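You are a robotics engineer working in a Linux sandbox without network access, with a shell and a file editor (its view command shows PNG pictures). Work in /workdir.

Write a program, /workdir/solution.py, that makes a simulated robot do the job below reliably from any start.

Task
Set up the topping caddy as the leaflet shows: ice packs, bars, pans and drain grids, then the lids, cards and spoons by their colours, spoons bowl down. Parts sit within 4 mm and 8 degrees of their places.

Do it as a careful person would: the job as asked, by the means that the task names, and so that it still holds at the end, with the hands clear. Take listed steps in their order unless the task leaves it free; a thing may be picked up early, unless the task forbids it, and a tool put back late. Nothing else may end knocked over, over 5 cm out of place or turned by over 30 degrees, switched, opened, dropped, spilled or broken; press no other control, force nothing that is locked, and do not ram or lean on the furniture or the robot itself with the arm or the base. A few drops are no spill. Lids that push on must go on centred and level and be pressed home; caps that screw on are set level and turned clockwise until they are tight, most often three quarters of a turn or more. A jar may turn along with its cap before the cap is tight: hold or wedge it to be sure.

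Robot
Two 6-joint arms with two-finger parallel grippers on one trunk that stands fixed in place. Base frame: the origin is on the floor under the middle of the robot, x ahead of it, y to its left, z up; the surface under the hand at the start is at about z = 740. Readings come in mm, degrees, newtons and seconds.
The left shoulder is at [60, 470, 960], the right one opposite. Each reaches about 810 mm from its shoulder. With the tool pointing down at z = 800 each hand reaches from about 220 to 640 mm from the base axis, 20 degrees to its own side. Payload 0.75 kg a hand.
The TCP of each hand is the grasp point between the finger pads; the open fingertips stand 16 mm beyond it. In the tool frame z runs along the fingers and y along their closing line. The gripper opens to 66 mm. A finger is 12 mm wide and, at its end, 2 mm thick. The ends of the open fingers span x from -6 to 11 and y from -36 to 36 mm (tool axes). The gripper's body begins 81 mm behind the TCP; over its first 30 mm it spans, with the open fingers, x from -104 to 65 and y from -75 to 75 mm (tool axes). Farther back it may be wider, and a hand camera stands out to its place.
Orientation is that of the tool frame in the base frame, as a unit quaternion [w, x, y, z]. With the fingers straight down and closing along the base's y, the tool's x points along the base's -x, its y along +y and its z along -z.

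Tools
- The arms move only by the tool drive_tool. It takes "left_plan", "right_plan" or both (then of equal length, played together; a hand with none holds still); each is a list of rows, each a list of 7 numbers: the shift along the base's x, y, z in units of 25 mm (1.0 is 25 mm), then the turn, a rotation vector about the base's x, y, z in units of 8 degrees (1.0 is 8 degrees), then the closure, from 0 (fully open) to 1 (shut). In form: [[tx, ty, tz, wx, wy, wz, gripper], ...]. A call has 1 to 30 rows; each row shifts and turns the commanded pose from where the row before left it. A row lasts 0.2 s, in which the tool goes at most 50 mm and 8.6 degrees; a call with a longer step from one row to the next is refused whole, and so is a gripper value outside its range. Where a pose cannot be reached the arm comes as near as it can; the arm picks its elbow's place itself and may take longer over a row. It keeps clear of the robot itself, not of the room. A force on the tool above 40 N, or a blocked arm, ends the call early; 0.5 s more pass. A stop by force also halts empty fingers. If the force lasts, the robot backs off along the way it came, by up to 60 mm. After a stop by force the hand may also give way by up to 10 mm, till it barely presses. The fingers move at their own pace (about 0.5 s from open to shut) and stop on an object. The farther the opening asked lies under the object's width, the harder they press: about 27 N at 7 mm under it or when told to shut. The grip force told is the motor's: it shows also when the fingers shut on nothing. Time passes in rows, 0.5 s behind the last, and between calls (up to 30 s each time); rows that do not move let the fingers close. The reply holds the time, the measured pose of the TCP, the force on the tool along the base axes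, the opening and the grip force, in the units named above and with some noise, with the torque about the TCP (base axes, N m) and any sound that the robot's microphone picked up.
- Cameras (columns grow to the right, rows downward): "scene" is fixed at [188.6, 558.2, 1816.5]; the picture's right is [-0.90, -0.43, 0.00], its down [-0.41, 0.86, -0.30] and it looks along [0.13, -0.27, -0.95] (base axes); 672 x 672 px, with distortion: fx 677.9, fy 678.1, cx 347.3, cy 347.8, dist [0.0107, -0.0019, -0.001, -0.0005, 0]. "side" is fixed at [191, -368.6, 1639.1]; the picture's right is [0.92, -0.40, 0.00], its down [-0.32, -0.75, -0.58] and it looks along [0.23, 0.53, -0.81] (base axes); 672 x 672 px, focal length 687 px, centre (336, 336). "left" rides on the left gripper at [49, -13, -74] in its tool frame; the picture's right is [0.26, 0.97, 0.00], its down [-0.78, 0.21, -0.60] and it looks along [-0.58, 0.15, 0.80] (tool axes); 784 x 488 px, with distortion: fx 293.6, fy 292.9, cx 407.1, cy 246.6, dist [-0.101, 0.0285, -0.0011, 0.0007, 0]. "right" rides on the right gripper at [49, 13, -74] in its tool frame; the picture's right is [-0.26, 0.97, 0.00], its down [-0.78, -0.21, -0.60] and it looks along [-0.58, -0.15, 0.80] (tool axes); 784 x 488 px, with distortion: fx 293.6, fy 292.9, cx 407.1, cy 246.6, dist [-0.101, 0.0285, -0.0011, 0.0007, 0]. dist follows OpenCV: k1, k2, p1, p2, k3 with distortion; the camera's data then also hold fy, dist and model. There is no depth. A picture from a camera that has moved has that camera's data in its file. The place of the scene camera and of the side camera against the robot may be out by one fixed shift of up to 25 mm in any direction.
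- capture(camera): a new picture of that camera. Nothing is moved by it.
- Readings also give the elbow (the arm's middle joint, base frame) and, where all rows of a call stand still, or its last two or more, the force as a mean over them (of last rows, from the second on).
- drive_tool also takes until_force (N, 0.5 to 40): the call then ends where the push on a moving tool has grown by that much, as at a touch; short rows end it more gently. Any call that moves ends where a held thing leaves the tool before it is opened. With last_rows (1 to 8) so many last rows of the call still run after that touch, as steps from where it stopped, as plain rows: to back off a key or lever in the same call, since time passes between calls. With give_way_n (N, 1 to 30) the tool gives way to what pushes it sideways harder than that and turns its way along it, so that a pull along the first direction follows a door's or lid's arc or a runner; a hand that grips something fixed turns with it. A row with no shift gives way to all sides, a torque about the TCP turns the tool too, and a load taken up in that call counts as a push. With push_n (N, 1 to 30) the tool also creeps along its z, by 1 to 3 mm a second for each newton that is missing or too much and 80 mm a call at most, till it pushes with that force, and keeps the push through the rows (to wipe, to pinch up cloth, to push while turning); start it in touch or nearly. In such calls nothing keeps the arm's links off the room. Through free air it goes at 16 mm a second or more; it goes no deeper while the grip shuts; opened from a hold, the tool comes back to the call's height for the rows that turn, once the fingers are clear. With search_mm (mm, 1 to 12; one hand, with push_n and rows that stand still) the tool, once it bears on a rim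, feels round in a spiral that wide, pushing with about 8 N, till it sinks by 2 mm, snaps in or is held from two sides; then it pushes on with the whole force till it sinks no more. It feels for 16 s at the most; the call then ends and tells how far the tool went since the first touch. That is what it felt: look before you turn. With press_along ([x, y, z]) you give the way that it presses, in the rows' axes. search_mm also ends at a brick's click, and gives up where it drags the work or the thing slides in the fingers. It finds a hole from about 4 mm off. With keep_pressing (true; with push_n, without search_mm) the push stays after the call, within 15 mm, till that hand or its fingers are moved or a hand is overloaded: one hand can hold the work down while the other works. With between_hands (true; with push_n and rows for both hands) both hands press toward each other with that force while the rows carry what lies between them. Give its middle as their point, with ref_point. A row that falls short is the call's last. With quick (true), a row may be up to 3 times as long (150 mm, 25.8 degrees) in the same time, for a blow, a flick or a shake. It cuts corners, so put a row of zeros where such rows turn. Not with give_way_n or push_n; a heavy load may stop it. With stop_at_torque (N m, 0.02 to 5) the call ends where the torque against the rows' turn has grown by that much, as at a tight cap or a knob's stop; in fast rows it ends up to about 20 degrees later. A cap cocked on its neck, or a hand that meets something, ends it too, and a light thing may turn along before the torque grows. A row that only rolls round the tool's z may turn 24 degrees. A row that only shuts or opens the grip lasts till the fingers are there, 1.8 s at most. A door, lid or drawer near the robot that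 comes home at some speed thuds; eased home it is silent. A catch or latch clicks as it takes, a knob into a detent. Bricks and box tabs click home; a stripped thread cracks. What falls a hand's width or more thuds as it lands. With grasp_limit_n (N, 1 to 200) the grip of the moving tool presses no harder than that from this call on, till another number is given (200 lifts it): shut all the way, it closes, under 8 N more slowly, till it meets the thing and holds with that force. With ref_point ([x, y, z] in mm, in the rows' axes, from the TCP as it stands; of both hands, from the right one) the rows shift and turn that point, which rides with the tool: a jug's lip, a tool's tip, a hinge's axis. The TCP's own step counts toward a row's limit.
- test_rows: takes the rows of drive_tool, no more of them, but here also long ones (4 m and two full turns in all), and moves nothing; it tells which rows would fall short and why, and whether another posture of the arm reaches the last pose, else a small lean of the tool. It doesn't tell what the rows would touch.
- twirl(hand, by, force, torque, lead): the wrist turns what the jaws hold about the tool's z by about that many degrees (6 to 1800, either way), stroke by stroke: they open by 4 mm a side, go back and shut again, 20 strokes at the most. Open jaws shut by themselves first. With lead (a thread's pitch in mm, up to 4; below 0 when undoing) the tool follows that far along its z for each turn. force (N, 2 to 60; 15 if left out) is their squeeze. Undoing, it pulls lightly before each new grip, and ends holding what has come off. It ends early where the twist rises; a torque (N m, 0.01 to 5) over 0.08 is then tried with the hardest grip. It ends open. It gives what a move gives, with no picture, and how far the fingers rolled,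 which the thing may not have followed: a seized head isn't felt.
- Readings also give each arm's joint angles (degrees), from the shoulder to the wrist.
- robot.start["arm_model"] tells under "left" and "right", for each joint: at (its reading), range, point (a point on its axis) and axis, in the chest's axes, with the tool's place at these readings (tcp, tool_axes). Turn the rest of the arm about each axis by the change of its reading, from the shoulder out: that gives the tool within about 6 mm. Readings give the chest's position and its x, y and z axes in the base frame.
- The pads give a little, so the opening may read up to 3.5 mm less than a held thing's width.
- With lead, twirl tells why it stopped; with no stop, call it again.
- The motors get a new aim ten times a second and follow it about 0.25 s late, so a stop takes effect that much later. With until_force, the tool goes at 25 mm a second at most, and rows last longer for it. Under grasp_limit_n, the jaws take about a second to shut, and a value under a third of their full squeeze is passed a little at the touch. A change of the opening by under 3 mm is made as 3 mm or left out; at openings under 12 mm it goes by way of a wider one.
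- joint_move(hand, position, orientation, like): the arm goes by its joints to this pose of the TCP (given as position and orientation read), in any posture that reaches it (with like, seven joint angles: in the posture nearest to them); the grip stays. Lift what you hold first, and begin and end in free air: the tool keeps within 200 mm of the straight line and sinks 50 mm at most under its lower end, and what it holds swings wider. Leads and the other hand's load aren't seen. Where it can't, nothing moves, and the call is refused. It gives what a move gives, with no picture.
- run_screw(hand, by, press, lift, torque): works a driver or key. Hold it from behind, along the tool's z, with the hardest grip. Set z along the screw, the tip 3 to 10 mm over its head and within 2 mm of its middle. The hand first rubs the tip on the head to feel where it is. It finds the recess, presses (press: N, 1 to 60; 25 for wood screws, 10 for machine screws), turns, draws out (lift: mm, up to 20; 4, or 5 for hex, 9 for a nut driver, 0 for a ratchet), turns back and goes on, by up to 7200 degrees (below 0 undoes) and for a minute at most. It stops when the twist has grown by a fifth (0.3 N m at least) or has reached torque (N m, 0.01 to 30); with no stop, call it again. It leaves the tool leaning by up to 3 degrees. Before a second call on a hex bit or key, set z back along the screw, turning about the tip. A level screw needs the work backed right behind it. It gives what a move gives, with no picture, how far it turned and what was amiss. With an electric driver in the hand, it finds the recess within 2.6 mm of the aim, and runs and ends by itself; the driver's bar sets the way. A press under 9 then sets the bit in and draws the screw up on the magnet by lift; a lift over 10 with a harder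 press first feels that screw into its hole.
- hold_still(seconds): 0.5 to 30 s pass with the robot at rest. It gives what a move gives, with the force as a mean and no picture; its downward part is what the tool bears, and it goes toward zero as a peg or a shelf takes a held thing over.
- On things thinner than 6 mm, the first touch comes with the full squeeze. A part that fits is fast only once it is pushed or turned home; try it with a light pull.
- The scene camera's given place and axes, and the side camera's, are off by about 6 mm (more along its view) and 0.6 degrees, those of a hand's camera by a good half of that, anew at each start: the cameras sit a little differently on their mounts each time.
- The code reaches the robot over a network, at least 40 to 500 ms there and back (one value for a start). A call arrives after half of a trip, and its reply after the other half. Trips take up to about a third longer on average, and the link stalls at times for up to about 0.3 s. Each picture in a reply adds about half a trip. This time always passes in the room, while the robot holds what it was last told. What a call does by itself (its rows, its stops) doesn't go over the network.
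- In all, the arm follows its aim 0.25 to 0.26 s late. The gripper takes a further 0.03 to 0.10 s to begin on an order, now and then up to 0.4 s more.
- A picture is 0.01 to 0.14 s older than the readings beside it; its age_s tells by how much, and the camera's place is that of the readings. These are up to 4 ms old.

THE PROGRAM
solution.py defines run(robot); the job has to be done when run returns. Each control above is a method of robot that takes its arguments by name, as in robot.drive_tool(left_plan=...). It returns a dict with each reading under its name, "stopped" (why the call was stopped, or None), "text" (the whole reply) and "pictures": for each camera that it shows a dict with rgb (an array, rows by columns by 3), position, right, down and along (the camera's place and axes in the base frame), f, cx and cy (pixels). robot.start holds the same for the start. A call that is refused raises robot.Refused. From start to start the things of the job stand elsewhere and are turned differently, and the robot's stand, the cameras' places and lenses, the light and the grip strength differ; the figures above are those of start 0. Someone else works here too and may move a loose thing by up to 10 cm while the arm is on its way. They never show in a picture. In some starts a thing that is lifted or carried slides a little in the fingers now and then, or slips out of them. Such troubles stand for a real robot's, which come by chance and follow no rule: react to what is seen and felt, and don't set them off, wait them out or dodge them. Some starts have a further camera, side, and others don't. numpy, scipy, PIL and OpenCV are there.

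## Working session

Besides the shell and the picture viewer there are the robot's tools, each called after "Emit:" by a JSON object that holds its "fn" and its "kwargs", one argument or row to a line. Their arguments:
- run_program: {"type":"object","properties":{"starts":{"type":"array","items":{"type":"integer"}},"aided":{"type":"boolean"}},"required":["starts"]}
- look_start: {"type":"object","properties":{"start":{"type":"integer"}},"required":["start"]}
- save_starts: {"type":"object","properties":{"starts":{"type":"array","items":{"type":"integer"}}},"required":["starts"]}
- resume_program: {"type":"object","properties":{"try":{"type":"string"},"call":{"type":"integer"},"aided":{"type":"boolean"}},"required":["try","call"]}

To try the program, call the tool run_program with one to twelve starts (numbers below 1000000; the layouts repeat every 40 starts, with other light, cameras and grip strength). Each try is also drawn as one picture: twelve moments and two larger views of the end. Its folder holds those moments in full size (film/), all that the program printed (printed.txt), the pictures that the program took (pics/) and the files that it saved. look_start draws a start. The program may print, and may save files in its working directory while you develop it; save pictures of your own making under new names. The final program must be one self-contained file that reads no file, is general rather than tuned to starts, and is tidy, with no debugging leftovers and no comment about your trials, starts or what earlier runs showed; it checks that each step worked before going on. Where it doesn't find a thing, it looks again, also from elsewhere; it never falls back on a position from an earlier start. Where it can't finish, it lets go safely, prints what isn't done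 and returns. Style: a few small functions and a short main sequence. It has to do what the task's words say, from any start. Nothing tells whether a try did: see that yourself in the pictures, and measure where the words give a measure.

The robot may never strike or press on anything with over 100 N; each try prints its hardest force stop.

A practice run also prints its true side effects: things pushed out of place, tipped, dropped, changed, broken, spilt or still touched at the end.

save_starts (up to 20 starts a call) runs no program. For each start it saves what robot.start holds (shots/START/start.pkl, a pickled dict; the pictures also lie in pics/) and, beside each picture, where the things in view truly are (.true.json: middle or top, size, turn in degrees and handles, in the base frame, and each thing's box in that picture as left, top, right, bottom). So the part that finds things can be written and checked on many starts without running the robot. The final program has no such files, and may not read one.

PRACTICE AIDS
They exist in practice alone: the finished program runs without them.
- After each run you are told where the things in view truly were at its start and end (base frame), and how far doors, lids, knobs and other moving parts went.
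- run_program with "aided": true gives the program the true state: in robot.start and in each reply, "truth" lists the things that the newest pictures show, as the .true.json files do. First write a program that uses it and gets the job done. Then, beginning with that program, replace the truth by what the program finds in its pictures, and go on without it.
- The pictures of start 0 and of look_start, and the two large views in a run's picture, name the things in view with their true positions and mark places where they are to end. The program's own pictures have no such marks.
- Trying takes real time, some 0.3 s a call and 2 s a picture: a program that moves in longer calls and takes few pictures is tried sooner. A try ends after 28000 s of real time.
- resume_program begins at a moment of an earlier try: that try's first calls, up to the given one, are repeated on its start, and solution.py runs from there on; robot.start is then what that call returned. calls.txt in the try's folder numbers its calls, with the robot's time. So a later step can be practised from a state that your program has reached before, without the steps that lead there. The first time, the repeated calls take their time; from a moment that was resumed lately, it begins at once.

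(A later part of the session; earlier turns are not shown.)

```bash
cd /workdir; ls; wc -l src/*; ls dev; ls runs | tail -5
```

```text
dev
log.txt
pics
runs
shots
solution.py
src
start0
v
    76 src/a_geometry.py
   215 src/b_shapes.py
   402 src/c_vision.py
   306 src/d_arm.py
   165 src/e_table.py
   297 src/f_plan.py
   367 src/g_find.py
   282 src/h_hands.py
   133 src/i_job.py
  2243 total
b1.pkl
b2.pkl
bs.py
build.py
cad.pkl
cad2.pkl
cad3.pkl
cal1.py
cal2.py
cases.pkl
common.py
cs.py
d8.py
ds.py
e1.py
e2.py
e3.py
e4.py
e5.py
ed.py
ev.py
ev2.py
exp_head.py
fall.py
fe.sh
fing.pkl
g1.py
hb.py
ho.py
hv.py
kin.py
lg.sh
lib.py
log.txt
m2.py
m_caddy.py
m_caddy2.py
m_caddy3.py
m_fing.py
m_pan.py
m_parts.py
m_spoon.py
meas.py
mo.py
mv.py
o1.txt
o2.txt
obs0.pkl
obs13.pkl
obs19.pkl
obs21.pkl
obs3.pkl
obs31.pkl
obs4.pkl
obs7.pkl
ov.py
p4.py
p5.py
parts.pkl
pc.py
q1.py
q10.py
q2.py
q3.py
q4.py
q5.py
q6.py
q7.py
q8.py
q9.py
se.py
sim.py
sm.sh
sp.py
src_010
src_013
src_014
src_020
src_023
src_024
src_024b
src_025
src_029
st.py
t.py
t2.py
t3.py
t4.py
t5.py
tr.py
worlds.py
x_data.py
x_data2.py
x_drop.py
x_drop2.py
x_feel.py
x_guard.py
x_lim.py
x_log.py
x_mix.py
x_mix2.py
x_only.py
x_probe.py
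x_probe2.py
x_probe3.py
x_probe4.py
x_probe5.py
x_probe6.py
x_probe7.py
x_spoon.py
x_strict.py
zo.py
029_start184
029_start186
029_start191
029_start192
029_start193
```

```bash
cd /workdir; cat src/h_hands*
```

```text
# ---------------------------------------------------------------- handling things

ASIDE = np.array([(0, 0), (0, 0), (0, 1.8), (0, -1.8), (1.3, 0), (-1.3, 0), (0, 3.2), (0, -3.2)])


def fit_load(arm, views, others):
    """How the load sits in the fingers: about as before, unless the views clearly say otherwise."""
    def fit_about(guess, spread):
        return fit(load, [view.seen_from(arm.mount) for view in views], guess, spread, others, PAD)

    load, others = arm.load, [replace(other, place=invert(arm.tool()) @ other.place) for other in others]
    near = fit_about(load.taken, (1.2, 0.4, 0.7, 0.8, 2.5, 0.8))
    fits = [fit_about(load.place, (4, 0.6, 4, 1.5, 12, 1.5))]
    if max(near.support, fits[0].support) < (0.8 if load.colour else SEEN):
        fits += [fit_about(PAD @ turned(y=turn) @ invert(PAD) @ load.place, (8, 1.5, 6, 3, 8, 3)) for turn in range(-60, 61, 15)]
    far = max(fits, key=lambda found: found.evidence)
    has_slid = far.support > SEEN and far.evidence > near.evidence + 6 + (0.02 if load.colour else 0.05) * near.count
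    return far if has_slid else near, has_slid


def sight_load(table, arm, view, step=None, others=()):
    """Corrects how the load sits in the fingers; tells whether it may be there.

    In doubt the hand takes a step, if it may, and so sees the load against another background.
    """
    found, has_slid = fit_load(arm, [view], others)
    if step is not None and found.count > 25 and (found.support < SURE or has_slid and not arm.load.colour):
        tool = pose(step) @ arm.tool()
        room = clearance(table.relief(15), tool, hand_points(arm.gap, arm.load))
        other = look_from(table, arm, arm.nearest_joints(raised(tool, np.clip(22 - room, 0, 50))))
        found, has_slid = fit_load(arm, [other] if arm.load.colour else [view, other], others)
    is_seen = found.support > (0.6 if arm.load.colour else 0.5)
    if is_seen and found.count > 25:
        arm.load.place, arm.load.taken = found.place, found.place if has_slid else arm.load.taken
    return is_seen or found.count <= 25


def stand_off(table, tool):
    """A pose behind a grasp where the open hand is clear and can look."""
    relief, points = table.relief(), hand_points(FULL_GAP)
    for distance in (55, 75, 95, 120):
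        if clearance(relief, backed(tool, distance), points) > 10:
            break
    return backed(tool, distance)


def close_on(table, thing, place, offer):
    """Brings the fingers round a thing, and shuts them."""
    arm, tool, pads = offer.arm, place @ offer.tool, PAD[:3, 3]
    arm.settle(backed(tool, 12), pads, tool[:3, 2], first=offer.grasp.opening)
    short = arm.push_on(backed(tool, 12), 12 * tool[:3, 2], pads, 1.2)
    if short > 3.5 or np.linalg.norm(arm.miss(tool, pads)) > 6:
        arm.slide(backed(tool, 40))
        raise Trouble(f"the fingers met something at the {thing}")
    taken = invert(offer.grasp.held @ from_twist(offset(tool, arm.tool()) * (1, 0, 1, 0, 1, 0)))
    arm.grip(0)
    if arm.gap < SHUT or abs(arm.gap + 0.7 - offer.grasp.width) > 2.5 + offer.grasp.width / 30:
        release(table, arm, offer.grasp.width)
        raise Trouble(f"the fingers did not get a good hold of the {thing}")
    arm.load = Load(thing.shape, thing.colour, taken, thing=thing, taken=taken, width=offer.grasp.width)


def release(table, arm, width):
    """Stops pressing, opens the fingers and backs away."""
    tool = arm.tool()
    arm.play([arm.joints] * 2, then=min(width + 11, FULL_GAP))
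    arm.creep(backed(tool, 20), 8)
    arm.slide(stand_off(table, tool), then=FULL_GAP)


def let_go(table, arm):
    load, arm.load = arm.load, None
    load.thing.place = arm.tool() @ load.place
    release(table, arm, 30 if load.shape is SPOON else load.width)    # a spoon would follow a finger


def take(table, thing, offer):
    """Looks at a thing from two sides and grips it, unless it lies otherwise than was planned for."""
    arm, before = offer.arm, thing.place
    behind = arm.nearest_joints(stand_off(table, thing.place @ offer.tool))
    aside = best_viewpoint(table, arm, thing, [arm.tool(behind) @ arm.mount])
    views = [look_from(table, arm, joints) for joints in (aside, behind)]
    measure(table, arm, thing, views)
    found = fit(thing, views[1:], thing.place, (0.6, 0.6, 0.3, 0.3, 0.3, 0.5), table.placed(thing), middle_of(thing))
    if found.support < 0.4:
        raise Trouble(f"the {thing} is not seen from close by")
    if abs(offset(before, found.place)).max() > 5:
        return
    if np.linalg.norm(offset(arm.tool(behind), arm.tool())) > 12:
        travel(table, arm, behind)
    close_on(table, thing, found.place, offer)
    thing.place = None


def lift(table, arm):
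    thing, tool = arm.load.thing, arm.tool()
    arm.creep(raised(tool, 30), 12)
    if not sight_load(table, arm, arm.look(), 30 * UP):
        arm.creep(tool)
        let_go(table, arm)
        raise Trouble(f"the {thing} did not come along")


def tool_over(arm, goal, height):
    """The tool's pose with its load some way up from a goal."""
    return pose(goal.way * height) @ goal.place @ invert(arm.load.place)


def height_over(arm, goal):
    """By how much the load's highest corner is still short of a goal."""
    points = corners(arm.load.shape.bounds)
    return ((carry(arm.tool() @ arm.load.place, points) - carry(goal.place, points)) @ goal.way).max()


def hover(table, arm, goal):
    """Carries the load to above its goal and looks at it."""
    before, above = arm.load.place, arm.nearest_joints(tool_over(arm, goal, goal.depth + HOVER))
    view, along = look_from(table, arm, above), table.caddy.place[:3, 0]
    aside = 75 * along * np.sign(along @ (arm.shoulder - arm.tool()[:3, 3]))    # off the lid of its own colour
    sight_load(table, arm, view, 30 * UP + aside * bool(arm.load.colour))
    if abs(offset(before, arm.load.place)).max() > 8:
        raise Trouble(f"the {arm.load} has slid in the fingers")
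    if np.linalg.norm(offset(arm.tool(), arm.tool(above))[:3]) > 45:
        travel(table, arm, above)
    return view


def lower(table, arm, goal, wiggle=0.0):
    """Lowers the load to its goal, wiggling it past the rim; tells whether it got there."""
    foot, home = carry(arm.load.place, arm.load.shape.bounds.mean(0)), tool_over(arm, goal, 0)
    heights = [goal.depth + 2, goal.depth - 3.5, *np.arange(goal.depth - 9, 4, -12), -goal.press]
    arm.settle(pose(goal.way * heights[0]) @ home, foot, -goal.way)
    for before, height in itertools.pairwise(heights):
        slack = 4.5 - min(height, 0)
        if arm.push_on(pose(goal.way * before) @ home, goal.way * (height - before), foot, slack, wiggle * (before > goal.depth)) > slack:
            return False
    if arm.load.colour:    # a grey load does not stand out enough in there
        sight_load(table, arm, arm.look(), others=table.placed())
    return height_over(arm, goal) < max(goal.depth / 3, 3.5)


def put_down(table, offer):
    hover(table, offer.arm, offer.goal)
    lower(table, offer.arm, offer.goal)
    let_go(table, offer.arm)


def seat(table, slot, offer):
    """Puts the load into its slot; where it has caught before, a little to one side."""
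    arm = offer.arm
    if not sight_caddy(table, arm, hover(table, arm, offer.goal)):
        make_sure_of_caddy(table, arm)
        hover(table, arm, offer.goal)
    goal = min(slot.goals(table), key=lambda goal: np.linalg.norm(offset(goal.place, offer.goal.place)))
    aside = table.caddy.place[:3, :2] @ ASIDE[arm.load.catches]
    wiggle = 2.5 if slot.shape in (BAR, LID, CARD) or slot.thing.setbacks else 0
    if not lower(table, arm, replace(goal, place=pose(aside) @ goal.place), wiggle):
        arm.load.catches += 1
        arm.creep(raised(arm.tool(), goal.depth + 20), 10)
        raise Trouble(f"the {slot.thing} did not go in")
    let_go(table, arm)
    slot.thing.place, slot.checked = slot.place(table) if slot.shape is SPOON else goal.place, False


def straighten(table, slot, offer):
    """Sets a spoon upright without taking it out of its sheath."""
    sight_caddy(table, offer.arm, offer.arm.look())
    lower(table, offer.arm, replace(slot.goals(table)[0], depth=10))
    let_go(table, offer.arm)
    slot.thing.place, slot.checked = slot.place(table), False


def hand_over(table, offer):
    """Passes the load to the other hand in the air."""
    giver, taking, load = offer.arm, offer.taker, offer.arm.load
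    taker, tool = taking.arm, offer.goal.place @ invert(load.place)
    waiting = pose(apart(taker, giver)) @ backed(offer.goal.place @ taking.tool, 70)
    way, hand = route(table, taker, taker.nearest_joints(waiting)), hand_points(FULL_GAP)
    if min(cdist(carry(taker.tool(joints), hand), carry(giver.tool(), hand)).min() for joints in way) < 70:
        park(table, giver)
    taker.follow(way, first=FULL_GAP)
    travel(table, giver, giver.nearest_joints(pose(apart(giver, taker)) @ tool))
    giver.slide(tool)
    sight_load(table, giver, giver.look())
    place = giver.tool() @ load.place
    taker.slide(backed(place @ taking.tool, 45))
    found = fit(load, [taker.look()], place, (2, 2, 2, 1.5, 1.5, 1.5), frame=place @ taking.tool @ PAD)
    close_on(table, load.thing, found.place if found.support > 0.4 else place, taking)
    giver.load = None
    giver.grip(min(load.width + 18, FULL_GAP))
    giver.slide(backed(tool, 70))
    sight_load(table, taker, taker.look(), apart(taker, giver) / 3)


def set_down(table, arm):
    """Leaves the load on a free spot, however it is turned."""
    places, tool = resting_places(table, arm.load.thing), arm.tool()
    points = carry(tool @ arm.load.place, corners(arm.load.shape.bounds))
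    tools = np.array([pose(place[:3, 3] - (*points.mean(0)[:2], points[:, 2].min())) @ tool for place in places])
    costs = tool_costs(table.relief(), arm, tools, FULL_GAP, 20) + np.linalg.norm((tools - tool)[:, :3, 3], axis=1) / 100
    if np.isinf(costs.min()):
        raise Trouble(f"there is nowhere to leave the {arm.load}")
    put_down(table, Offer(0, arm, goal=Goal(tools[costs.argmin()] @ arm.load.place)))


def nudge(table, arms, thing):
    """Draws a thing that the fingers cannot get round into the open, with their tips on it."""
    relief, middle = table.relief(12, thing), middle_of(thing)[:3, 3]
    points, front = carry(thing.place, outline_points(corners(thing.shape.bounds), 10)), table.extent()[0, 0]
    step = min((25 * rotation((0, 0, yaw))[0] for yaw in range(0, 360, 30)),
               key=lambda step: (heights_at(relief, points + step) + np.maximum(front - (points + step)[:, 0], 0)).mean())
    arm, above = nearest_arm(arms, middle), middle + np.arange(60, -30, -1)[:, None] * UP
    spot = above[np.argmax(hidden(carry(invert(thing.place), above), carry(invert(thing.place), above[0]), thing.shape.blocks, 0))]
    tools = pose(spot) @ turned(z=arm.bearing(spot)) @ ATTITUDES @ pose((-PAD[0, 3], 0, -TIP))
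    costs = sum(tool_costs(table.relief(0, thing), arm, ends, 0, 20) for ends in (raised(tools, 4), pose(step + 4 * UP) @ tools)) + 16 * (1 + tools[:, 2, 2])
    if np.isinf(costs.min()):
        raise Trouble(f"no hand gets at the {thing}")
    tool = tools[costs.argmin()]
    clear_way(table, arms, arm)
    travel(table, arm, arm.nearest_joints(raised(tool, 30)), then=1)
    arm.settle(raised(tool, 6), PAD[:3, 3], -UP)
    arm.push_on(raised(tool, 6), -12 * UP, PAD[:3, 3], 2)
    arm.go_on(arm.tool(), step - UP, PAD[:3, 3], 0)
    arm.slide(raised(arm.tool(), 50), then=FULL_GAP)
    thing.place = pose(step) @ thing.place
    measure(table, arm, thing, [arm.look()])


def slide_caddy(table, arms, step):
    """Slides the caddy by an empty sheath: by one that is in line, so that it turns little."""
    def price(offer):
        tool = caddy.place @ offer.tool
        lever = np.linalg.norm(np.cross(tool[:3, 3] - caddy.place[:3, 3], unit(step))[2])
        return offer.cost + lever / 40 + strain(offer.arm.joints_for(pose(step) @ tool))

    caddy = table.caddy
    offer = min(ways_to_take(table, arms, caddy), key=price, default=None)
    if offer is None:
        raise Trouble("no hand gets at the caddy")
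    arm = offer.arm
    clear_way(table, arms, arm)
    if not sight_caddy(table, arm, look_from(table, arm, arm.nearest_joints(stand_off(table, caddy.place @ offer.tool)))):
        return make_sure_of_caddy(table, arm)
    close_on(table, caddy, caddy.place, offer)
    arm.load, before = None, middle_of(caddy)
    table.draws.append(step)
    arm.go_on(arm.tool(), step, PAD[:3, 3])
    table.move_caddy(pose(step) @ caddy.place)
    release(table, arm, offer.grasp.width)
    table.move_caddy(seek_caddy(table, arm))
    table.draws[-1] = (middle_of(caddy) - before)[:3, 3]


def free_steps(table):
    """The steps that the caddy can make without meeting anything or leaving the table."""
    relief, front = table.relief(4, table.caddy, *table.contents()), table.extent()[0, 0] - 30
    rim = carry(table.caddy.place, ring(122, 101, 0)[:, :3] + CADDY.bounds.mean(0))
    steps = [length * rotation((0, 0, yaw))[0] for length in (15, 28, 42) for yaw in range(0, 360, 10)]
    steps = [step for step in steps if heights_at(relief, rim + step).max() < TABLE + 1 and (rim + step)[:, 0].min() > front]
    if not steps:
        raise Trouble("the caddy is hemmed in")
    return steps


def draw_caddy_near(table, arms, slot):
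    """Slides the caddy a little way toward the arm that has to reach a slot on its far side."""
    far = slot.place(table)[:3, 3]
    shoulder = nearest_arm(arms, far).shoulder
    slide_caddy(table, arms, min(free_steps(table), key=lambda step: np.linalg.norm(far + step - shoulder)))


def push_caddy_back(table, arms):
    """Brings the caddy back to near where it stood."""
    for _ in range(3):
        moved = sum(table.draws, np.zeros(3))
        if np.linalg.norm(moved) > 45:
            try:
                slide_caddy(table, arms, min(free_steps(table), key=lambda step: np.linalg.norm(moved + step)))
            except Trouble as trouble:
                print(trouble)
```

```bash
cd /workdir; cat src/i_job*; cat src/d_arm*
```

```text
# ---------------------------------------------------------------- the job

def is_filled(table, slot):
    """Whether a slot's thing sits in it, with a margin that shrinks after setbacks.

    A pan must sit truer, as its lid will follow it.
    """
    if slot.thing is None or slot.thing.place is None:
        return False
    error, points, slack = slot.error(table), corners(slot.shape.bounds), min(0.3 * slot.thing.setbacks, 2)
    aside = np.linalg.norm((middle_of(slot.thing)[:3, 3] - carry(slot.place(table), points.mean(0)))[:2])
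    high = carry(slot.thing.place, points)[:, 2].max() - carry(slot.place(table), points)[:, 2].max()
    if slot.shape is SPOON:
        return abs(error[0]) < 3.1 + slack and high < 5 and (abs(error[3:]) < (3.5 + 3 * slack, 45, 4.5 + slack)).all()
    return aside < min((1.9 if slot.shape is PAN else 3.1) + slack, 3.9) and abs(high) < 4 and np.linalg.norm(error[3:]) < 7.5


def choose_thing(table, slot, slots):
    """The like part, not yet used, that lies nearest to the caddy."""
    used = [other.thing for other in slots]
    spare = [thing for thing in table.of_kind(slot.shape, slot.colour) if thing not in used]
    return min(spare, key=lambda thing: np.inf if thing.place is None else
               np.linalg.norm(thing.place[:3, 3] - table.caddy.place[:3, 3]))


def is_too_far(table, arms, slot):
    """Whether the caddy had better be drawn nearer for a slot."""
    reach = cheapest(ways_to_seat(table, slot, grips(arms, slot.shape))).cost
    return len(table.draws) < 3 and reach >= (np.inf if slot.shape is not CARD else 8 if table.draws else 2.5)


def advance(table, arms, slot):
    """Takes the next step toward filling a slot."""
    thing, holder = slot.thing, next((arm for arm in arms if arm.load), None)
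    if holder:
        offer = plan(table, arms, slot, [Offer(0, holder, Grasp(invert(holder.load.place), holder.load.width))])
    elif thing.place is not None:
        offer = plan(table, arms, slot, ways_to_take(table, arms, thing))
    else:
        return seek(table, arms, thing)
    if holder and (np.isinf(offer.cost) or holder.load.catches == len(ASIDE)):
        return set_down(table, holder)
    if not holder and offer.cost > 6 and is_too_far(table, arms, slot):
        return draw_caddy_near(table, arms, slot)
    if np.isinf(offer.cost):
        return nudge(table, arms, thing)
    clear_way(table, arms, offer.arm)
    if not holder:
        is_sheathed = slot.shape is SPOON and offer.step == "seat" and abs(slot.error(table)).max() < 25
        take(table, thing, offer)
        if offer.arm.load:
            straighten(table, slot, offer) if is_sheathed else lift(table, offer.arm)
    elif offer.step == "seat":
        seat(table, slot, offer)
    elif offer.step == "hand over":
        hand_over(table, offer)
    else:
        put_down(table, offer)


def check(table, arms, slot):
    """Measures how a slot's thing sits, with the hand that is nearest to it."""
    arm = min(arms, key=lambda arm: np.linalg.norm((arm.tool() - slot.place(table))[:3, 3]))
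    clear_way(table, arms, arm)
    views, slot.checked = inspect(table, arm, slot.thing), True
    if slot.shape is GRID:    # it may have shifted its pan
        found = refit(table, slot.pan.thing, views)
        slot.pan.thing.place = found.place if found.support > SEEN else slot.pan.thing.place
    if not is_filled(table, slot):
        raise Trouble(f"the {slot.thing} does not sit right")


def fill(table, arms, slot):
    """Works at a slot until its thing has been seen to sit in it."""
    for _ in range(30):
        is_in = is_filled(table, slot)
        slot.done = is_in and slot.checked
        if slot.done:
            return
        try:
            (check if is_in else advance)(table, arms, slot)
        except Trouble as trouble:
            print(trouble)
            slot.thing.setbacks += 1
    raise DeadEnd(f"the {slot.thing} does not get into its place")


def review(table, arms, slots):
    """Looks once more at what is in the open and may have been knocked; tells whether all was well."""
    in_open = [slot for slot in slots if slot.shape in (LID, CARD, SPOON)]
    setbacks = [slot.thing.setbacks for slot in in_open]
    for slot in in_open:
        slot.checked = False
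        fill(table, arms, slot)
    return setbacks == [slot.thing.setbacks for slot in in_open]


def set_up(table, arms, slots):
    for arm in arms:
        park(table, arm)
        find_mount(arm)
    survey(table, arms)
    for slot in slots:
        if slot.shape is SPOON:
            push_caddy_back(table, arms)
        slot.thing = choose_thing(table, slot, slots)
        fill(table, arms, slot)
    for _ in range(3):
        if review(table, arms, slots):
            break


def finish(table, arms, slots):
    """Leaves the hands empty and clear, and says what is not done."""
    for arm, step in itertools.product(arms, (set_down, park)):
        try:
            if arm.load or step is park:
                step(table, arm)
        except Trouble as trouble:
            print(trouble)
    undone = [Thing(slot.shape, slot.colour) for slot in slots if not slot.done]
    print("not in place: " + ", ".join(map(str, undone)) if undone else "the caddy is set up")


def run(robot):
    table, arms, slots = Table(), [Arm(robot, "left"), Arm(robot, "right")], all_slots()
    try:
        set_up(table, arms, slots)
    except (Trouble, DeadEnd) as trouble:
        print(trouble)
    finish(table, arms, slots)


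# ---------------------------------------------------------------- the arms

UPPER_ARM, FOREARM, HAND, SHOULDER_BEND = 305.94, 300.0, 200.0, 11.31
LOWEST, HIGHEST = np.array([-100, -60, 22, -150, 14, -172]), np.array([100, 69, 150, 150, 122, 172])
FULL_GAP, SHUT = 66.0, 0.8
DOWN = turned(y=180)


class Trouble(Exception):
    """A step did not go as it should."""


class DeadEnd(Exception):
    """The job cannot be finished."""


def reading_pose(reply, side):
    w, *axis = reply[side + "_orientation"]
    angle = np.degrees(2 * np.arctan2(np.linalg.norm(axis), w))
    return pose(reply[side + "_position"], angle * unit(np.array(axis)))


def strain(joints):
    """How awkward postures are: endless beyond the joints' limits."""
    spare = np.minimum(joints - LOWEST, HIGHEST - joints)
    cost = 3 * np.exp(-spare / (5, 2, 5, 20, 8, 6)).sum(-1) + (joints[..., 5] / 200) ** 2
    return np.where((spare > 0).all(-1), cost, np.inf)


def backed(tool, distance):
    return tool @ pose((0, 0, -distance))


def step_between(start, end):
    """The shift and the turn from one pose to another, in base axes."""
    return np.r_[end[:3, 3] - start[:3, 3], to_twist(end @ invert(start))[3:]]


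def stepped(start, step):
    return pose(start[:3, 3] + step[:3], rotation(step[3:]) @ start[:3, :3])


def limited(step, shift, turn):
    return step / max(1, np.linalg.norm(step[:3]) / shift, np.linalg.norm(step[3:]) / turn)


@dataclass(eq=False)
class Load(Thing):
    """A thing in the fingers, placed in tool axes."""
    thing: Thing = None
    taken: np.ndarray = None    # how it was taken, or where it has slid to
    width: float = 0.0
    catches: int = 0            # how often it has caught on the way into its slot


class Arm:
    """One arm with its gripper and camera. Joints are as read; poses are the true ones."""

    def __init__(self, robot, side):
        self.robot, self.side = robot, side
        model, chest = robot.start["arm_model"][side], np.round(robot.start["chest position"])
        self.shoulder = chest + model["point"][1]
        self.error = np.zeros(6)        # true joint angles less the readings
        self.flange = pose()            # where the fingers truly sit on the wrist
        self.lens = robot.start["pictures"][side]
        self.nominal_mount = invert(pose(chest + model["tcp"], squared_up(model["tool_axes"]))) @ camera_pose(self.lens)
        self.mount = self.nominal_mount
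        self.push = np.zeros(6)         # which way each joint was last driven
        self.opening = FULL_GAP
        self.load = None
        self.read(robot.start)
        self.aim = self.command(self.joints)    # where the robot's command is believed to stand

    def read(self, reply):
        self.joints = self.inverse(reading_pose(reply, self.side))
        self.gap, self.force = reply[self.side + "_finger_gap"], np.array(reply[self.side + "_contact_force"])

    def forward(self, joints):
        heading = rotation((0, 0, joints[0]))
        upper = heading @ rotation((0, joints[1] + SHOULDER_BEND, 0))
        fore = heading @ rotation((0, joints[1] + joints[2], 0))
        tool = fore @ rotation((0, 0, joints[3])) @ rotation((0, joints[4], 0)) @ rotation((0, 0, joints[5]))
        return pose(self.shoulder + UPPER_ARM * upper[:, 2] + FOREARM * fore[:, 2] + HAND * tool[:, 2], tool)

    def inverse(self, places):
        x, y, z = np.moveaxis(places[..., :3, 3] - HAND * places[..., :3, 2] - self.shoulder, -1, 0)
        span = np.sqrt(x * x + y * y + z * z)
        heading, slope = np.arctan2(y, x), np.arctan2(np.hypot(x, y), z)
        upper, fore = (np.arccos(np.clip((a * a + span * span - b * b) / (2 * a * span), -1, 1))
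                       for a, b in ((UPPER_ARM, FOREARM), (FOREARM, UPPER_ARM)))
        side = np.stack([-np.sin(heading), np.cos(heading), 0 * heading], -1)
        along = np.sin(slope + fore)[..., None] * np.cross(side, UP) + np.cos(slope + fore)[..., None] * UP
        rest = np.stack([np.cross(side, along), side, along], -2) @ places[..., :3, :3]
        angles = [heading, slope - upper, upper + fore, np.arctan2(rest[..., 1, 2], rest[..., 0, 2]),
                  np.arccos(np.clip(rest[..., 2, 2], -1, 1)), np.arctan2(rest[..., 2, 1], -rest[..., 2, 0])]
        return np.degrees(np.stack(angles, -1)) + (0, -SHOULDER_BEND, SHOULDER_BEND, 0, 0, 0)

    def tool(self, joints=None):
        return self.forward((self.joints if joints is None else joints) + self.error) @ self.flange

    def joints_for(self, tools):
        return self.inverse(tools @ invert(self.flange)) - self.error

    def nearest_joints(self, tool):
        """Joints for a pose; one that is too far away is drawn in toward the shoulder."""
        inward = unit((self.shoulder - tool[:3, 3]) * (1, 1, 0))
        joints = self.joints_for(np.array([pose(inward * step) @ tool for step in np.arange(0, 120, 0.5)]))
        within = (joints[:, 2] > LOWEST[2] - 1) & (joints[:, 1] < HIGHEST[1] + 0.5)
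        return np.clip(joints[np.argmax(within)], LOWEST - 1, HIGHEST + 1)

    def bearing(self, point):
        return np.degrees(np.arctan2(point[1] - self.shoulder[1], point[0] - self.shoulder[0]))

    def over(self, heading, radius, height, lean=0.0):
        """A pose that points down, placed by its bearing and distance from the shoulder."""
        return pose((*self.shoulder[:2], TABLE + height), (0, 0, heading)) @ pose((radius, 0, 0), (0, 180 - lean, 0))

    def view(self, data):
        fingers = [carry(invert(self.mount), finger)
                   for piece in FINGER_PIECES for finger in both_fingers(piece, self.gap)]
        return View(data, self.tool() @ self.mount, fingers, self.joints)

    def sees(self, tool, points):
        """Which of some points are in the camera's picture beyond the fingertips, with the tool at a pose."""
        x, y, z = carry(invert(tool @ self.mount), points).T
        return (abs(x) < 1.2 * z) & (y > -0.8 * z) & (y < 0.1 * z)

    def look(self):
        data = self.robot.capture(camera=self.side)["pictures"][self.side]
        self.joints = self.inverse(camera_pose(data) @ invert(self.nominal_mount))
        return self.view(data)

    def command(self, joints):
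        """The pose to ask for, so that weight and friction leave the joints at some angles."""
        upper, fore = np.sin(np.radians([joints[1] + SHOULDER_BEND, joints[1] + joints[2]]))
        weight = np.array([0, -0.9 * upper - 0.5 * fore, -0.55 * fore, 0, 0, 0])
        friction = np.array([0.12, 0.5 + 0.47 * upper, 0.37, 0.12, 0.12, 0.12])
        return self.forward(joints + weight + self.push * friction)

    def learn(self):
        """Corrects where the command is believed to stand, by where the arm has come to rest."""
        step = step_between(self.aim, self.command(self.joints))
        step[3:] *= np.linalg.norm(step[3:]) > 0.7
        self.aim = stepped(self.aim, limited(step / 2, 5, 1))

    def row_to(self, aim, opening):
        step = limited(step_between(self.aim, aim), 49, 8.4)
        self.aim, self.opening = stepped(self.aim, step), opening
        return [*map(float, step / (25, 25, 25, 8, 8, 8)), float(1 - opening / FULL_GAP)]

    def drive(self, aims, openings):
        """Sends the command through some poses, one row each."""
        steps = list(zip(aims, openings))
        for first in range(0, len(steps), 30):
            rows = [self.row_to(*step) for step in steps[first:first + 30]]
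            reply = self.robot.drive_tool(**{self.side + "_plan": rows})
            self.read(reply)
            asked = self.aim
            if reply["stopped"] or "out of reach" in reply["text"]:
                self.push *= not reply["stopped"]
                self.aim = self.command(self.joints)
            if self.load and (self.gap < SHUT or "left the tool" in reply["text"]):
                raise Trouble(f"the {self.lose()} slipped out of the {self.side} hand")
            if reply["stopped"] or np.linalg.norm((self.aim - asked)[:3, 3]) > 12:
                raise Trouble(f"the {self.side} arm did not get through: {reply['stopped'] or 'out of reach'}")

    def lose(self):
        """Gives up the load for lost below the hand."""
        thing, middle = self.load.thing, carry(self.tool() @ self.load.place, self.load.shape.bounds.mean(0))
        thing.near, self.load = np.r_[middle[:2], TRAY_FLOOR], None
        return thing

    def grip(self, opening):
        self.drive([self.aim] * 3, [opening] * 3)

    def paced(self, path, speed):
        """Joint angles along a path, some mm apart and closer at both ends."""
        path = np.vstack([self.joints, path])
        tools = [self.forward(joints) for joints in path]
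        steps = np.array([offset(a, b) for a, b in zip(tools, tools[1:])]).reshape(-1, 2, 3)
        run = np.r_[0, np.cumsum((np.linalg.norm(steps, axis=2) / (speed, 7.5)).max(1) + 1e-6)]
        pace = np.r_[0.3, 0.7, np.ones(int(run[-1])), 0.7, 0.3]
        return np.stack([np.interp(np.cumsum(pace) / pace.sum() * run[-1], run, column) for column in path.T], 1)

    def play(self, rows, first=None, then=None):
        """Moves through joint angles, one row each, with the fingers set first or afterwards."""
        aims, last = [self.aim] * (2 if first else 0), self.joints
        for joints in rows:
            moved = abs(joints - last) > 0.1
            self.push, last = np.where(moved, np.sign(joints - last), self.push), np.where(moved, joints, last)
            aims.append(self.command(joints))
        self.drive(aims + aims[-1:] * 3, [first or self.opening] * (len(aims) + 1) + [then or first or self.opening] * 2)

    def follow(self, path, speed=35, **fingers):
        """Moves along joint angles through free air. Held up near their end, it backs off."""
        rows = self.paced(path, speed)
        self.play(rows, **fingers)
        if np.linalg.norm(offset(self.tool(), self.tool(path[-1]))[:3]) > 18:
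            self.play(rows[:-6:-1])
            self.aim = self.command(self.joints)
            raise Trouble(f"the {self.side} arm is held up")
        self.learn()

    def line_to(self, tool, start=None):
        """Joints along the straight way to a pose."""
        start = self.tool() if start is None else start
        way = offset(start, tool)
        shares = np.linspace(0, 1, 2 + int(np.linalg.norm(way[:3]) / 8))[1:]
        return np.array([self.nearest_joints(start @ from_twist(share * way)) for share in shares])

    def slide(self, tool, speed=18, **fingers):
        self.follow(self.line_to(tool), speed, **fingers)

    def creep(self, tool, speed=7):
        """Moves slowly and straight, where the hand may touch something."""
        self.play(self.paced(self.line_to(tool), speed))

    def miss(self, tool, point):
        """The way from a point that rides on the tool to where a pose puts it."""
        return carry(tool, point) - carry(self.tool(), point)

    def go_on(self, tool, step, point, gain=0.4, wiggle=0.0):
        """Steps on from about a pose, making up for part of the miss at a point.

        The wrist may wiggle the fingers in circles of some mm on the way: it has the least friction.
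        """
        before, onward = self.command(self.joints), self.nearest_joints(pose(step) @ tool) - self.joints
        self.push = np.where(abs(onward) > 0.35, np.sign(onward), self.push)
        wrist = backed(stepped(self.aim, step_between(before, self.command(self.joints))), HAND)
        step, aims = step + gain * self.miss(tool, point), []
        for share in np.linspace(0, 1, 29 if wiggle else 2 + int(np.linalg.norm(step) / 5))[1:]:
            sway = np.degrees(wiggle / HAND) * np.sin(np.pi * share ** 1.4) ** 0.6 * np.exp(22j * share)
            sunk = pose(step * share ** (0.55 if wiggle else 1))
            aims.append(backed(sunk @ wrist @ turned(sway.real, sway.imag), -HAND))
        self.drive(aims + aims[-1:] * 2, [self.opening] * (len(aims) + 2))

    def push_on(self, tool, step, point, slack, wiggle=0.0):
        """Steps on, and again while only friction holds it back; gives how far short it stays."""
        self.go_on(tool, step, point, wiggle=wiggle)
        tool, way = pose(step) @ tool, unit(step)
        for firm in (6, 5):
            if self.miss(tool, point) @ way > slack and self.force @ -way < firm:
                self.go_on(tool, 0.01 * way, point, 0.7)
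        return self.miss(tool, point) @ way

    def settle(self, tool, point, way, **fingers):
        """Runs up to a pose. Each joint comes in as it will go on, so its friction stays the same."""
        goal = self.nearest_joints(tool)
        onward = goal - self.nearest_joints(pose(-12 * way) @ tool)
        onward = np.copysign(np.maximum(abs(onward), (0.5, 0.9, 0.9, 0, 0, 0)), onward)
        run_up = (backed(self.tool(goal - onward), HAND) - backed(self.tool(goal), HAND))[:3, 3]
        far, near, nearer = (pose(share * run_up) @ tool for share in (1.4, 0.7, 0.3))
        rows = self.paced(self.line_to(far), 18)
        self.play(np.vstack([rows, np.linspace(rows[-1], self.nearest_joints(near), 4)]), **fingers)
        self.go_on(near, -0.4 * run_up, point, 0.85)
        self.go_on(nearer, -0.3 * run_up, point, 0.5)


# ---------------------------------------------------------------- calibration

LIKELY_ERRORS = np.array([1.5, 0.6, 0.6, 4, 2, 4, 0.8, 0.8, 0.8, 0.3, 0.3, 0.3])


def find_mount(arm):
    """Finds where the hand's camera sits from how it sees the fingers."""
    view = View(arm.look().data, arm.nominal_mount)
    found = fit(Thing(fingers_shape(arm.gap)), [view], pose(), (3, 3, 3, 0.4, 0.4, 0.4), frame=view.place)
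    if found.support > 0.55:
        arm.mount = invert(found.place) @ arm.nominal_mount
    return found.support > 0.55


class Sighting:
    """Where a camera saw a thing that stands level at a known height."""

    def __init__(self, arm, view, thing, height, found):
        self.arm, self.joints, self.thing, self.height = arm, view.joints, thing, height
        self.in_tool = arm.mount @ invert(view.place) @ found.place
        spread = 3 * np.linalg.inv(found.certainty + 1e-3 * np.eye(6)) + np.diag([0.2, 0.2, 0.3, 0.05, 0.05, 0.04]) ** 2
        self.weight = np.linalg.cholesky(np.linalg.inv(spread)).T

    def misfit(self):
        return self.weight @ offset(self.arm.tool(self.joints) @ self.in_tool, self.thing.place)


def solve_errors(arms, sightings):
    """Sets the arms' joint errors and the things' places so that the sightings agree; tells whether they do."""
    heights = {sighting.thing: sighting.height for sighting in sightings}

    def misfit(values):
        for arm, own in zip(arms, values[:24].reshape(2, 12) * LIKELY_ERRORS):
            arm.error, arm.flange = own[:6], from_twist(own[6:])
        for (thing, height), (x, y, yaw) in zip(heights.items(), values[24:].reshape(-1, 3)):
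            thing.place = pose((x, y, height), (0, 0, yaw))
        return np.concatenate([values[:24], *(sighting.misfit() for sighting in sightings)])

    values = np.concatenate([*(np.r_[arm.error, to_twist(arm.flange)] / LIKELY_ERRORS for arm in arms),
                             *([*thing.place[:2, 3], yaw_of(thing.place)] for thing in heights)])
    for caution in (0, 0.2, 0.4, 0.4):
        now = misfit(values)
        gains = np.stack([misfit(values + 0.01 * step) - now for step in np.eye(len(values))], 1) / 0.01
        trust = 1 / np.sqrt(1 + (caution * now) ** 2)
        values -= np.linalg.lstsq(gains * trust[:, None], now * trust, rcond=None)[0]
    return abs(misfit(values)).max() < 7
```

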